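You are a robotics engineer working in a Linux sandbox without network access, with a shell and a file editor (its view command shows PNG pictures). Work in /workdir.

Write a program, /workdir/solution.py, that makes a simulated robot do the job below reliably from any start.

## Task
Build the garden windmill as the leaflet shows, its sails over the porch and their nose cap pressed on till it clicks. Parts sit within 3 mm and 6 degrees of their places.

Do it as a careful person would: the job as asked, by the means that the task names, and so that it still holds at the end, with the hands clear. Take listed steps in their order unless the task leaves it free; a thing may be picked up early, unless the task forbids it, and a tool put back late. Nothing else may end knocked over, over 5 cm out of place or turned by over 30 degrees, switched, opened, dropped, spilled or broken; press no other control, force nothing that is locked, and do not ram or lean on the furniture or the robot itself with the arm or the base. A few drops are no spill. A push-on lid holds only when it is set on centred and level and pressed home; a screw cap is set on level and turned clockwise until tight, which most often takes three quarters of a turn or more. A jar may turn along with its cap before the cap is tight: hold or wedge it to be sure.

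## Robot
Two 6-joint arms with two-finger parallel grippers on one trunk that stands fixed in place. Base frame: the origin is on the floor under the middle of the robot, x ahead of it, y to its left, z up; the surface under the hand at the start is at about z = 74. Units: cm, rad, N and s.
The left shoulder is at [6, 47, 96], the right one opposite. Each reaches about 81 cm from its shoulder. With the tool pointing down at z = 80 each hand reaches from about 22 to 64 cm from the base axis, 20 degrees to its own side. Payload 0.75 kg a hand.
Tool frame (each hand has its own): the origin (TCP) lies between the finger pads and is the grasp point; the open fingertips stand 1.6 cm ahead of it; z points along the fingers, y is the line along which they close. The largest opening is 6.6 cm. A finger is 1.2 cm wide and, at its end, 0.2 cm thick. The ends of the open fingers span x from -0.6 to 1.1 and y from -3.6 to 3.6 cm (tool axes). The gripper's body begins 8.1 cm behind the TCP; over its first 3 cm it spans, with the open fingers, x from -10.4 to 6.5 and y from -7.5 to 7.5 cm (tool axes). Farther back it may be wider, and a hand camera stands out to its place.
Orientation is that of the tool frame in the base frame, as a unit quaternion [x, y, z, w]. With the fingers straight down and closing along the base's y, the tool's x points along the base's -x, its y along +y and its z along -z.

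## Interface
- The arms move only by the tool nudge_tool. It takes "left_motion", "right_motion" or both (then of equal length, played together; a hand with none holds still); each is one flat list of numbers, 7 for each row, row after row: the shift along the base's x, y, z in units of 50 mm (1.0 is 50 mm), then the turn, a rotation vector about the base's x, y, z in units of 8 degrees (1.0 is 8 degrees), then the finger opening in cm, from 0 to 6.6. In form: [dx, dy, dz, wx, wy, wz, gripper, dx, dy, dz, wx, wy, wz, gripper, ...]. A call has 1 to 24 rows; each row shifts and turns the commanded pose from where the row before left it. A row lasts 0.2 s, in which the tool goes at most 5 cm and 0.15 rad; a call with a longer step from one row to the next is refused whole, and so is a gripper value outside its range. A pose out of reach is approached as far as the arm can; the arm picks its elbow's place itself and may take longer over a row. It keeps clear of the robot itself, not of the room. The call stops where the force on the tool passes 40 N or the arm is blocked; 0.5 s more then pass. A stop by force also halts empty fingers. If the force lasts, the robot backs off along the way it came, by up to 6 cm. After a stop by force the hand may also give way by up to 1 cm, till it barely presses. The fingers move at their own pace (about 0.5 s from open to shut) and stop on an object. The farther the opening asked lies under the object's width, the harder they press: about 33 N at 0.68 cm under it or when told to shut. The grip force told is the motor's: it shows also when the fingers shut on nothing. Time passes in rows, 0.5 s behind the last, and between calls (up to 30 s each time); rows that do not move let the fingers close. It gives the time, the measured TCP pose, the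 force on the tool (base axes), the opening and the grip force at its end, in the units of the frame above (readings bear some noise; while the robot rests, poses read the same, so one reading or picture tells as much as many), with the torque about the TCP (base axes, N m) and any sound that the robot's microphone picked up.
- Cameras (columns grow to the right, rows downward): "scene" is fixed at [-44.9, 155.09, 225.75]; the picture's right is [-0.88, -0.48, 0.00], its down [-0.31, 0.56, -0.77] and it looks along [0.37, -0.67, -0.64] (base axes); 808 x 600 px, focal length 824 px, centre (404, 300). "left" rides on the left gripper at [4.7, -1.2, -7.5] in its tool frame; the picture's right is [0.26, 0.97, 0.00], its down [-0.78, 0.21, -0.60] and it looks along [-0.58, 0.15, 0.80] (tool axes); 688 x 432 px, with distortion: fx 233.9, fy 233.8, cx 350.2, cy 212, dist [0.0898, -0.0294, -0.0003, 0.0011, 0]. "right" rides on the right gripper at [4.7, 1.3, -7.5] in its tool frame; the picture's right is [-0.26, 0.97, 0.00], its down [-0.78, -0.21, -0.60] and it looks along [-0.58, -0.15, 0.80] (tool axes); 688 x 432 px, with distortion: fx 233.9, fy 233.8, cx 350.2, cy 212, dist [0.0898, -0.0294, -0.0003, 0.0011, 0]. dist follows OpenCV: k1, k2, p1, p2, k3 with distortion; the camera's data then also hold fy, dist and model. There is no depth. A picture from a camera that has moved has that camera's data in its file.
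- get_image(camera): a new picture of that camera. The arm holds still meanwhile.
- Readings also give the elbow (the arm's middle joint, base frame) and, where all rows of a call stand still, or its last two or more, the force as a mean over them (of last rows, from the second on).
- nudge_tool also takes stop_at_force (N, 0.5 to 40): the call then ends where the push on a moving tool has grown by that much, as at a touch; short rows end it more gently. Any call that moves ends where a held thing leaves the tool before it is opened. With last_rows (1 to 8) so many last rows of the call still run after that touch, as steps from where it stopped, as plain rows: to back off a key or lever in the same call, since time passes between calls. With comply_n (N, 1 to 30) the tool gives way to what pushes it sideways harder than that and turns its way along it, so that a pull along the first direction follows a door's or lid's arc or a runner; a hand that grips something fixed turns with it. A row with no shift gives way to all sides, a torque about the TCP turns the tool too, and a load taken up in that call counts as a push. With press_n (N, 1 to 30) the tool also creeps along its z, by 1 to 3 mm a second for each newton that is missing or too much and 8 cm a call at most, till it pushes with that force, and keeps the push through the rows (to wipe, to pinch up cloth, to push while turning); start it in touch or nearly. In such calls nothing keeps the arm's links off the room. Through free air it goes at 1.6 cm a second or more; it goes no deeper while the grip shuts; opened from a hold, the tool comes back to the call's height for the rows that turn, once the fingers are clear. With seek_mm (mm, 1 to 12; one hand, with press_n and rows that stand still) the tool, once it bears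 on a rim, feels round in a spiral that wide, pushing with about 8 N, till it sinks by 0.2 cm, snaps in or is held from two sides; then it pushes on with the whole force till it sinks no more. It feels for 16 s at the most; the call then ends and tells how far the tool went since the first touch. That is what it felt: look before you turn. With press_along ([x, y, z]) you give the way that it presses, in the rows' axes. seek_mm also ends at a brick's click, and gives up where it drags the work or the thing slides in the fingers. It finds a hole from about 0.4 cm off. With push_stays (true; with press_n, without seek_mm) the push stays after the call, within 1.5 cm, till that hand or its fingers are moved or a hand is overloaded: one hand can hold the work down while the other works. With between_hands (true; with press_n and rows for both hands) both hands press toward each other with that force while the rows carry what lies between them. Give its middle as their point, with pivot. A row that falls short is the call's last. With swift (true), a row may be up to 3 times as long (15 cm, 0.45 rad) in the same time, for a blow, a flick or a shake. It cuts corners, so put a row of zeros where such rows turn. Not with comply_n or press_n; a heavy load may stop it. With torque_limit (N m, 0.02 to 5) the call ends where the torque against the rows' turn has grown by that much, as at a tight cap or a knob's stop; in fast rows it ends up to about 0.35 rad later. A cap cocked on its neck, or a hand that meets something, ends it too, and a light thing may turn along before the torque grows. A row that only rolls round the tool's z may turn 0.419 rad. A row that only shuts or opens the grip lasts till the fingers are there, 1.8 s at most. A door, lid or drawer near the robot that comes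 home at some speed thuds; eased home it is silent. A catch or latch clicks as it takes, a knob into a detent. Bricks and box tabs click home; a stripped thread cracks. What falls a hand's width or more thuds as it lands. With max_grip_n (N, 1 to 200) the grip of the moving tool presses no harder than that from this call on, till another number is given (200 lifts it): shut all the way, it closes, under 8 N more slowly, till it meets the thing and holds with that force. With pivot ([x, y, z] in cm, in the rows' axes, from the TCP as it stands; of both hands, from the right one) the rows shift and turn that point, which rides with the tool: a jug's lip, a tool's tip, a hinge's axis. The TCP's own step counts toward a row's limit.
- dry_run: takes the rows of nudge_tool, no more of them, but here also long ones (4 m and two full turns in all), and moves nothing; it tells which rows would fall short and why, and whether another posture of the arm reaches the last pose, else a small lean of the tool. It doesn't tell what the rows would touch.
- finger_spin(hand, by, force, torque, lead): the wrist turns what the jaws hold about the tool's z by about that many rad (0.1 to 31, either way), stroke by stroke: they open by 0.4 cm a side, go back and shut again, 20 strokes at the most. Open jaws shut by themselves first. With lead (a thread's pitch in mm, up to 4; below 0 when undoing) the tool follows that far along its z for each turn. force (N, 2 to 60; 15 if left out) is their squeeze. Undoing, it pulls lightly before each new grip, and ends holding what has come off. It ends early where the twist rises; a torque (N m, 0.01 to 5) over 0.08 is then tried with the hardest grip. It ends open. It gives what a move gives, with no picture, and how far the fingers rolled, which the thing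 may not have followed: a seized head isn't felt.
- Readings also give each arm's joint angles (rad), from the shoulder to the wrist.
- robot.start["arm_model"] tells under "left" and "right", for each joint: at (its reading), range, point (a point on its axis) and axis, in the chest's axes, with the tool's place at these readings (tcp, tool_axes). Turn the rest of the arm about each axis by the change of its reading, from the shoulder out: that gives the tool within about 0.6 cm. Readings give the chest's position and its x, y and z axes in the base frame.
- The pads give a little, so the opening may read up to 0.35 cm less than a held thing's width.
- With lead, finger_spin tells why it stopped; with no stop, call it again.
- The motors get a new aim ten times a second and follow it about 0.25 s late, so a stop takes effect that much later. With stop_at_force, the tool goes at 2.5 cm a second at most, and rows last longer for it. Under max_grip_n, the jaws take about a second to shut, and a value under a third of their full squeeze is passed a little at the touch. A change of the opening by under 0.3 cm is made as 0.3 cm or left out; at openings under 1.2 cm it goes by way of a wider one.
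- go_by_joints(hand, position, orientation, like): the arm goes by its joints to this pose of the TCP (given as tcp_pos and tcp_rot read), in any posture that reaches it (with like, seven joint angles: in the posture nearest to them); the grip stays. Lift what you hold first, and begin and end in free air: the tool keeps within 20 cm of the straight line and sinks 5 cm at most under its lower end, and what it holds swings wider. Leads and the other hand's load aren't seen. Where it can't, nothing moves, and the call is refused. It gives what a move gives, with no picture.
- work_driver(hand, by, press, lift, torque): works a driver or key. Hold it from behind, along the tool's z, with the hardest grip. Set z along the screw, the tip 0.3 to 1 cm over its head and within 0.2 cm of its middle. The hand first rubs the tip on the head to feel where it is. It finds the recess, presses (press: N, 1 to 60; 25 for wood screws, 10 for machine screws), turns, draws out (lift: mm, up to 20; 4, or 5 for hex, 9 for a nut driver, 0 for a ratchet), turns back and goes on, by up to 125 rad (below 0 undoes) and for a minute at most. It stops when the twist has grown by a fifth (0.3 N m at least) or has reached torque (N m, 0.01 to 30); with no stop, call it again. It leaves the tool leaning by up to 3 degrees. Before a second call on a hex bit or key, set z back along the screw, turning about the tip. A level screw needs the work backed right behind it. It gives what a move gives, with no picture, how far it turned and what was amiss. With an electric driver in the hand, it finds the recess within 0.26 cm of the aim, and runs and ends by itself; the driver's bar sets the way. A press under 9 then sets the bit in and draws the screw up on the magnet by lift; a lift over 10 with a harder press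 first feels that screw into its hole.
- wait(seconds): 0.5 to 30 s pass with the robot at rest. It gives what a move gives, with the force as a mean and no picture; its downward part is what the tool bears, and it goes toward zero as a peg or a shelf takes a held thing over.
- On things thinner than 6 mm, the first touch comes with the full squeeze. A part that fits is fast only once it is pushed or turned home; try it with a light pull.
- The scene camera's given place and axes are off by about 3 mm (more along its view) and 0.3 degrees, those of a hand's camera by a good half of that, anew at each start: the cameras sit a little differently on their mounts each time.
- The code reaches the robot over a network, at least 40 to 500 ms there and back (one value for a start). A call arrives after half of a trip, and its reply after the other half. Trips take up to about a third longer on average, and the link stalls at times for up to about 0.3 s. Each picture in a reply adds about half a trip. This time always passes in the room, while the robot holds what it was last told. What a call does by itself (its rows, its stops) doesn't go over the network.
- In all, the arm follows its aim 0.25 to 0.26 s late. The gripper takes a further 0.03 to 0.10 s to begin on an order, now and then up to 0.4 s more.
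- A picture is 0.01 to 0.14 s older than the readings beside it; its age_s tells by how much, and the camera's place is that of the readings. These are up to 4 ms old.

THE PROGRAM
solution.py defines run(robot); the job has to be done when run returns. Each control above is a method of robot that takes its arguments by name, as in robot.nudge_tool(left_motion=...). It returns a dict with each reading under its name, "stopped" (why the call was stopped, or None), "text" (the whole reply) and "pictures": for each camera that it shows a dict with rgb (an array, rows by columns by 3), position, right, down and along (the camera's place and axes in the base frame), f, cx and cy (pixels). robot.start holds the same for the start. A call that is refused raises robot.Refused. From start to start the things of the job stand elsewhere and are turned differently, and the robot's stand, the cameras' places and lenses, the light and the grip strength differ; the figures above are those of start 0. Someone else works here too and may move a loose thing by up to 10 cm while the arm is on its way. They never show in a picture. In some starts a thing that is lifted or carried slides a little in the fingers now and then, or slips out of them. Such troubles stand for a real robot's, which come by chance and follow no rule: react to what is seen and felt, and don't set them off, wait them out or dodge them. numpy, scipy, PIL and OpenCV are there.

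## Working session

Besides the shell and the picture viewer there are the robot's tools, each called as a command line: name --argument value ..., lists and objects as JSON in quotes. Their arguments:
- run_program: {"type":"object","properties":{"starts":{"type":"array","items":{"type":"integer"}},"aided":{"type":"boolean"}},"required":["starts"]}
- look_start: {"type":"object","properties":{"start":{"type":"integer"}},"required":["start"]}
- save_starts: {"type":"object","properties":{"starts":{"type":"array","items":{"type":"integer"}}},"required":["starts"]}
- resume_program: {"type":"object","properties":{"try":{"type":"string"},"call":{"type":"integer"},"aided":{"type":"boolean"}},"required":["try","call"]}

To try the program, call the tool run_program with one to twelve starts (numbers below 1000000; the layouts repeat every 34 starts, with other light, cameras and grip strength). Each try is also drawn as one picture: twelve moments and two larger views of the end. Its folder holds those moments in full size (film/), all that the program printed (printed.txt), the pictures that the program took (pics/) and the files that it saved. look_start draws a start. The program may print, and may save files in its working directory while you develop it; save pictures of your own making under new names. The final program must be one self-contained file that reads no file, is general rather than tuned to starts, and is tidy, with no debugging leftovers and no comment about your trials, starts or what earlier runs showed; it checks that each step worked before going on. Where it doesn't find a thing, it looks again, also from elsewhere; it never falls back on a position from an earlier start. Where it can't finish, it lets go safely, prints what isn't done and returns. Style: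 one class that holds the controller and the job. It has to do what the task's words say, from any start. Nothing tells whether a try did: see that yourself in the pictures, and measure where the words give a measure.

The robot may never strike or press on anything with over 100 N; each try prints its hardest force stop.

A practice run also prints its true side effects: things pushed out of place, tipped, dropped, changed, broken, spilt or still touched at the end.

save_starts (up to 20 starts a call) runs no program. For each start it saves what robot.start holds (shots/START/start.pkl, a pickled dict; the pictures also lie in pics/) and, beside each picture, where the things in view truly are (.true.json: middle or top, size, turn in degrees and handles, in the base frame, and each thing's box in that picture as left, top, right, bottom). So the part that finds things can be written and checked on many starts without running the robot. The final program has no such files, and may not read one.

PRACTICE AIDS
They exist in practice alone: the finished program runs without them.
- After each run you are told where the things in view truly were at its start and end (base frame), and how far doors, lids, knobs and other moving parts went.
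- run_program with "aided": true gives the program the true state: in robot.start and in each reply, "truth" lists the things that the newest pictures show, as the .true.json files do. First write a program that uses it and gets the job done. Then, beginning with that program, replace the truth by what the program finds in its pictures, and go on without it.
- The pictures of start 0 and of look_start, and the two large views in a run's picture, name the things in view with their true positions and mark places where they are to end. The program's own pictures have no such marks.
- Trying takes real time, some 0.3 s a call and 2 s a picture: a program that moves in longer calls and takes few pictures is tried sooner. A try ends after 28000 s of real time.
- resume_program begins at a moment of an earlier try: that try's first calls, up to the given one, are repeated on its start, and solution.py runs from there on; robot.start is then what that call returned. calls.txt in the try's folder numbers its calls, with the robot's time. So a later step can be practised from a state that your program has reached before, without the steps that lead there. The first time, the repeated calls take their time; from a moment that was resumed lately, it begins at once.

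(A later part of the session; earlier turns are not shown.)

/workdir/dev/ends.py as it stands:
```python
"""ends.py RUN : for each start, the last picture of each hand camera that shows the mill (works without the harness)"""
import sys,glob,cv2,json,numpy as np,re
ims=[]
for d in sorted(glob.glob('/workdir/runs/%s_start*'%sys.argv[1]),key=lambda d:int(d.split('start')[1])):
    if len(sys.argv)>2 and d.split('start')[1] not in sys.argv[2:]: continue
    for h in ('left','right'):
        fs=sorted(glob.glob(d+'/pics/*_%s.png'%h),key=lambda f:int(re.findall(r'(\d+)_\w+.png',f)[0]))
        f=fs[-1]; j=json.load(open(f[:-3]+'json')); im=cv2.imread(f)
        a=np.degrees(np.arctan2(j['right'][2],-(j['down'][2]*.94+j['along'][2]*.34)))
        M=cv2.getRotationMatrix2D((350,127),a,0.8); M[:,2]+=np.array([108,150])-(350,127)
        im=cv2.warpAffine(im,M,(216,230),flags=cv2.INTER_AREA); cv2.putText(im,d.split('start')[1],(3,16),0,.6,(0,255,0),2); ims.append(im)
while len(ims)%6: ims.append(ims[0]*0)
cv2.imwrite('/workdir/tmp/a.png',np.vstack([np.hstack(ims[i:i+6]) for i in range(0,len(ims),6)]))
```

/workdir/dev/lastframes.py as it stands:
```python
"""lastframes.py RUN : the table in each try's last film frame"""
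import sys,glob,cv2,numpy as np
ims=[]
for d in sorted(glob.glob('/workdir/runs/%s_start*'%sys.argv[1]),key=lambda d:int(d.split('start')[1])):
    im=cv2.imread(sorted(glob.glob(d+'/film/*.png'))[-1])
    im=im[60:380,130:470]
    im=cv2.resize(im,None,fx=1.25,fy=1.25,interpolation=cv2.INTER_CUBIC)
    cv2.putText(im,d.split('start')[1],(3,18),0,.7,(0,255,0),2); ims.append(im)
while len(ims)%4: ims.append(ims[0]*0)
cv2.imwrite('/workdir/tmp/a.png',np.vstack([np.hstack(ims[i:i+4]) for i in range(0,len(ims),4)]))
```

View /workdir/tmp/a.png

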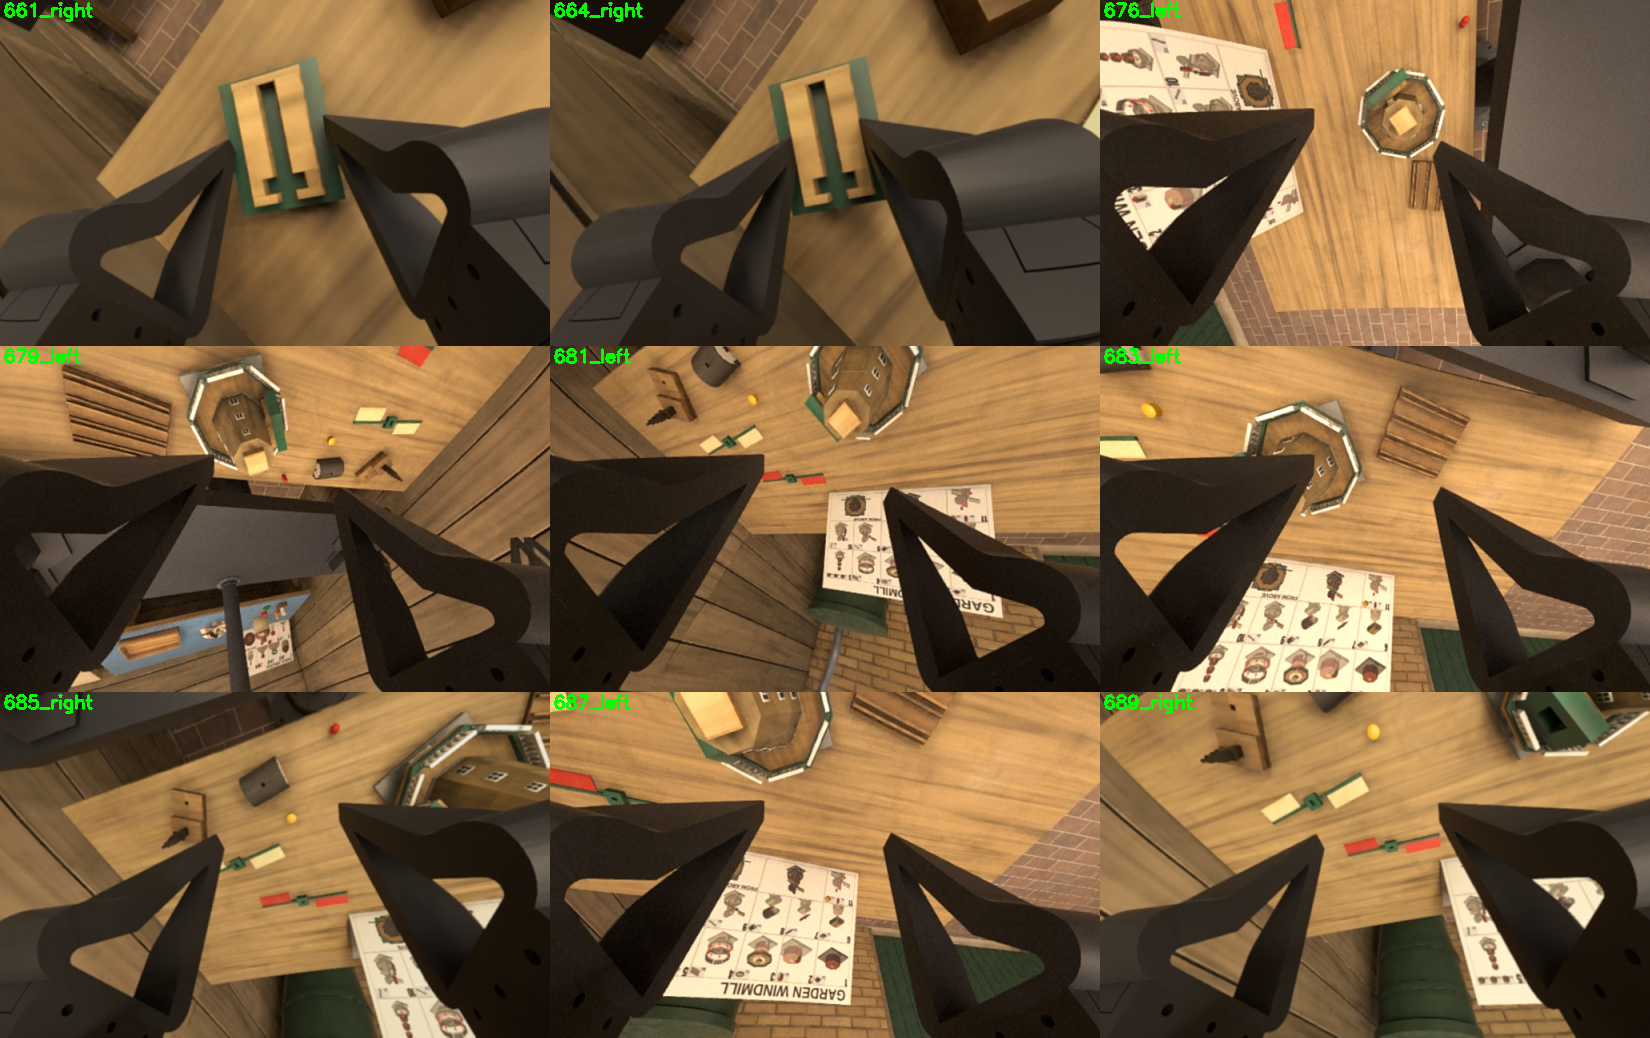

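```bash
cd /workdir && cmp solution.py tmp/final064.py && echo same; sed -i 's/im=im\[110:390,130:450\]/im=im[60:380,130:470]/; s/fx=1.35,fy=1.35/fx=1.25,fy=1.25/' dev/lastframes.py && python dev/lastframes.py 065 && cp tmp/a.png tmp/b.png && python dev/ends.py 065
```

```text
same
```

View /workdir/tmp/b.png

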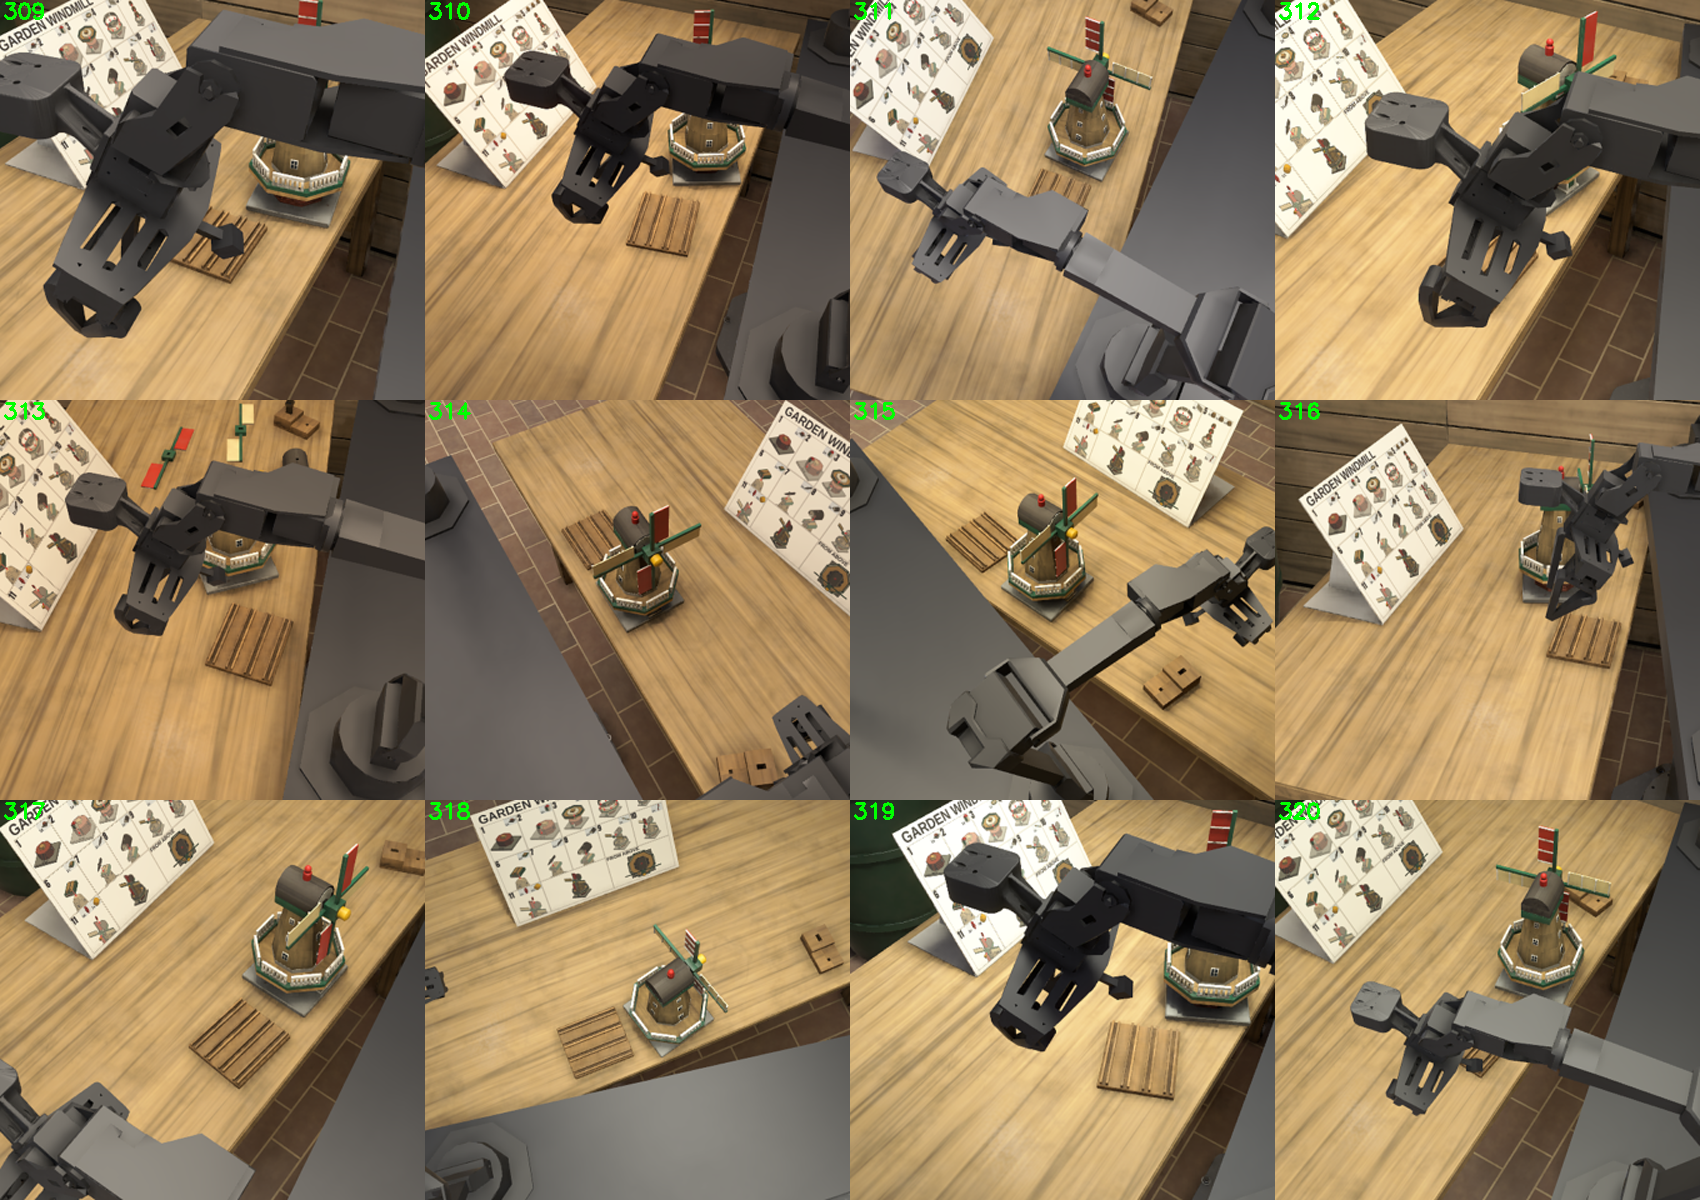

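View /workdir/tmp/a.png

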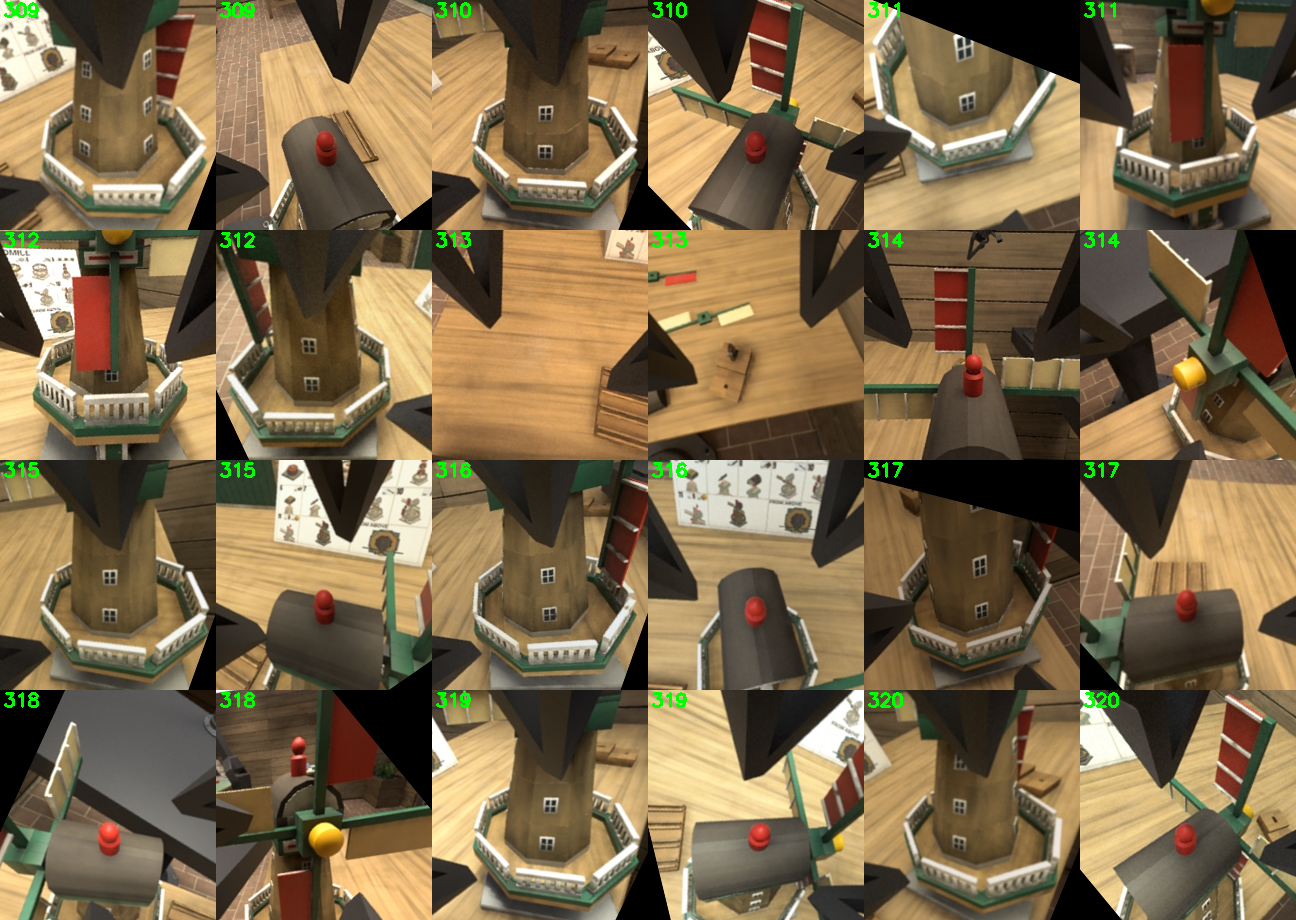

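```bash
cd /workdir && cat > dev/noses.py <<'E'
"""noses.py DIRS : among each try's last pictures, the latest two in which a strongly yellow blob shows"""
import sys,glob,re,cv2,numpy as np
ims=[]
for d in sys.argv[1:]:
    fs=sorted(glob.glob('/workdir/runs/%s/pics/*.png'%d),key=lambda f:int(re.findall(r'(\d+)_\w+.png',f)[0]))[-22:]
    found=[]
    for k,f in enumerate(fs):
        im=cv2.imread(f); h=cv2.cvtColor(cv2.blur(im,(3,3)),cv2.COLOR_BGR2HSV)
        m=((h[...,0]>15)&(h[...,0]<30)&(h[...,1]>195)&(h[...,2]>90)).astype(np.uint8)
        n,l,s,c=cv2.connectedComponentsWithStats(cv2.morphologyEx(m,cv2.MORPH_OPEN,np.ones((5,5))))
        if n>1:
            b=1+s[1:,4].argmax(); found.append((k,s[b,4],c[b],im))
    found=[x for x in found if x[1]>120][-2:]
    for k,a,c,im in found:
        o=cv2.warpAffine(im,np.array([[1.5,0,130-1.5*c[0]],[0,1.5,130-1.5*c[1]]]),(260,260),flags=cv2.INTER_CUBIC)
        cv2.putText(o,'%s last-%d'%(d[-3:],len(fs)-1-k),(3,16),0,.6,(0,255,0),2); ims.append(o)
    ims+=[np.zeros((260,260,3),np.uint8)]*(2-len(found))
while len(ims)%4: ims.append(ims[0]*0)
cv2.imwrite('/workdir/tmp/a.png',np.vstack([np.hstack(ims[i:i+4]) for i in range(0,len(ims),4)]))
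E
python dev/noses.py 064_start298 064_start300 064_start302 064_start306 065_start309 065_start316
echo "built: $(grep -l 'is built' runs/06[45]_start*/printed.txt | wc -l) of $(ls -d runs/06[45]_start* | wc -l)"
for p in "left the tool" "not where it was" "met something" "sit right" "jaws missed" "out of reach"; do echo "$p: $(grep -c "$p" runs/06[45]_start*/printed.txt | grep -v ':0' | sed 's/runs.06._start//; s/.printed.txt//' | tr '\n' ' ')"; done
for d in runs/06[45]_start*; do cmp -s $d/solution.py solution.py || echo differs $d; done
```

```text
built: 23 of 24
left the tool: 303:2 308:3 313:1 319:1 
not where it was: 297:1 301:2 308:1 311:1 315:1 
met something: 298:1 
sit right: 308:1 311:1 
jaws missed: 312:1 
out of reach: 311:1 
```

View /workdir/tmp/a.png

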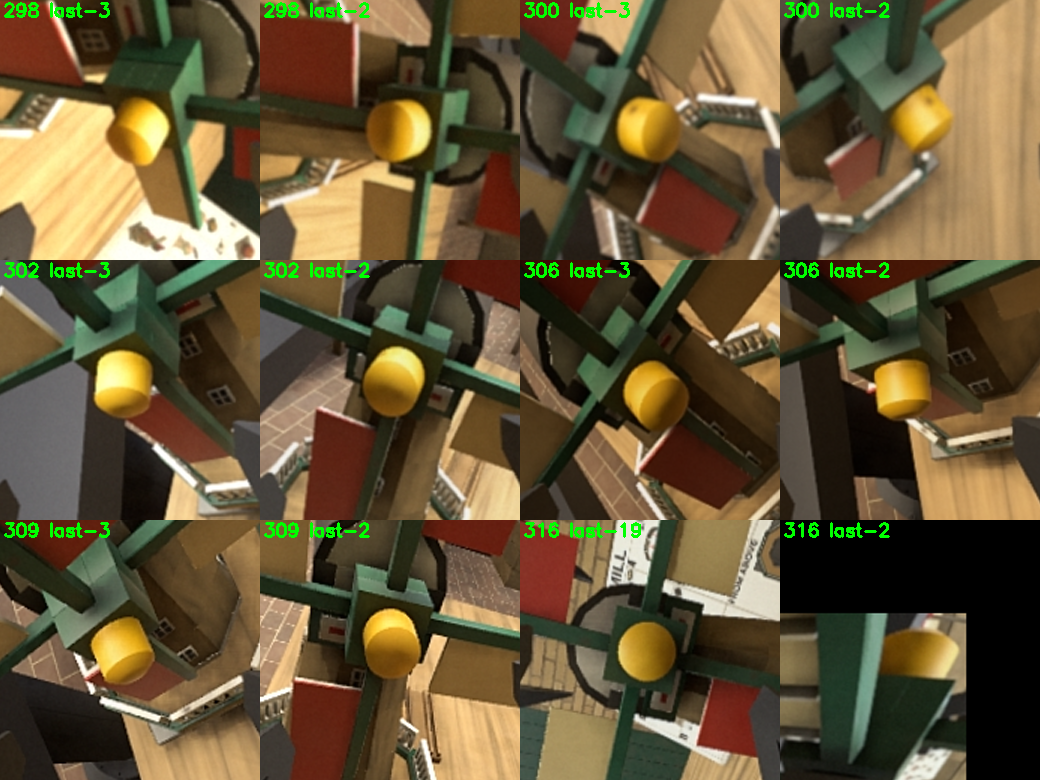

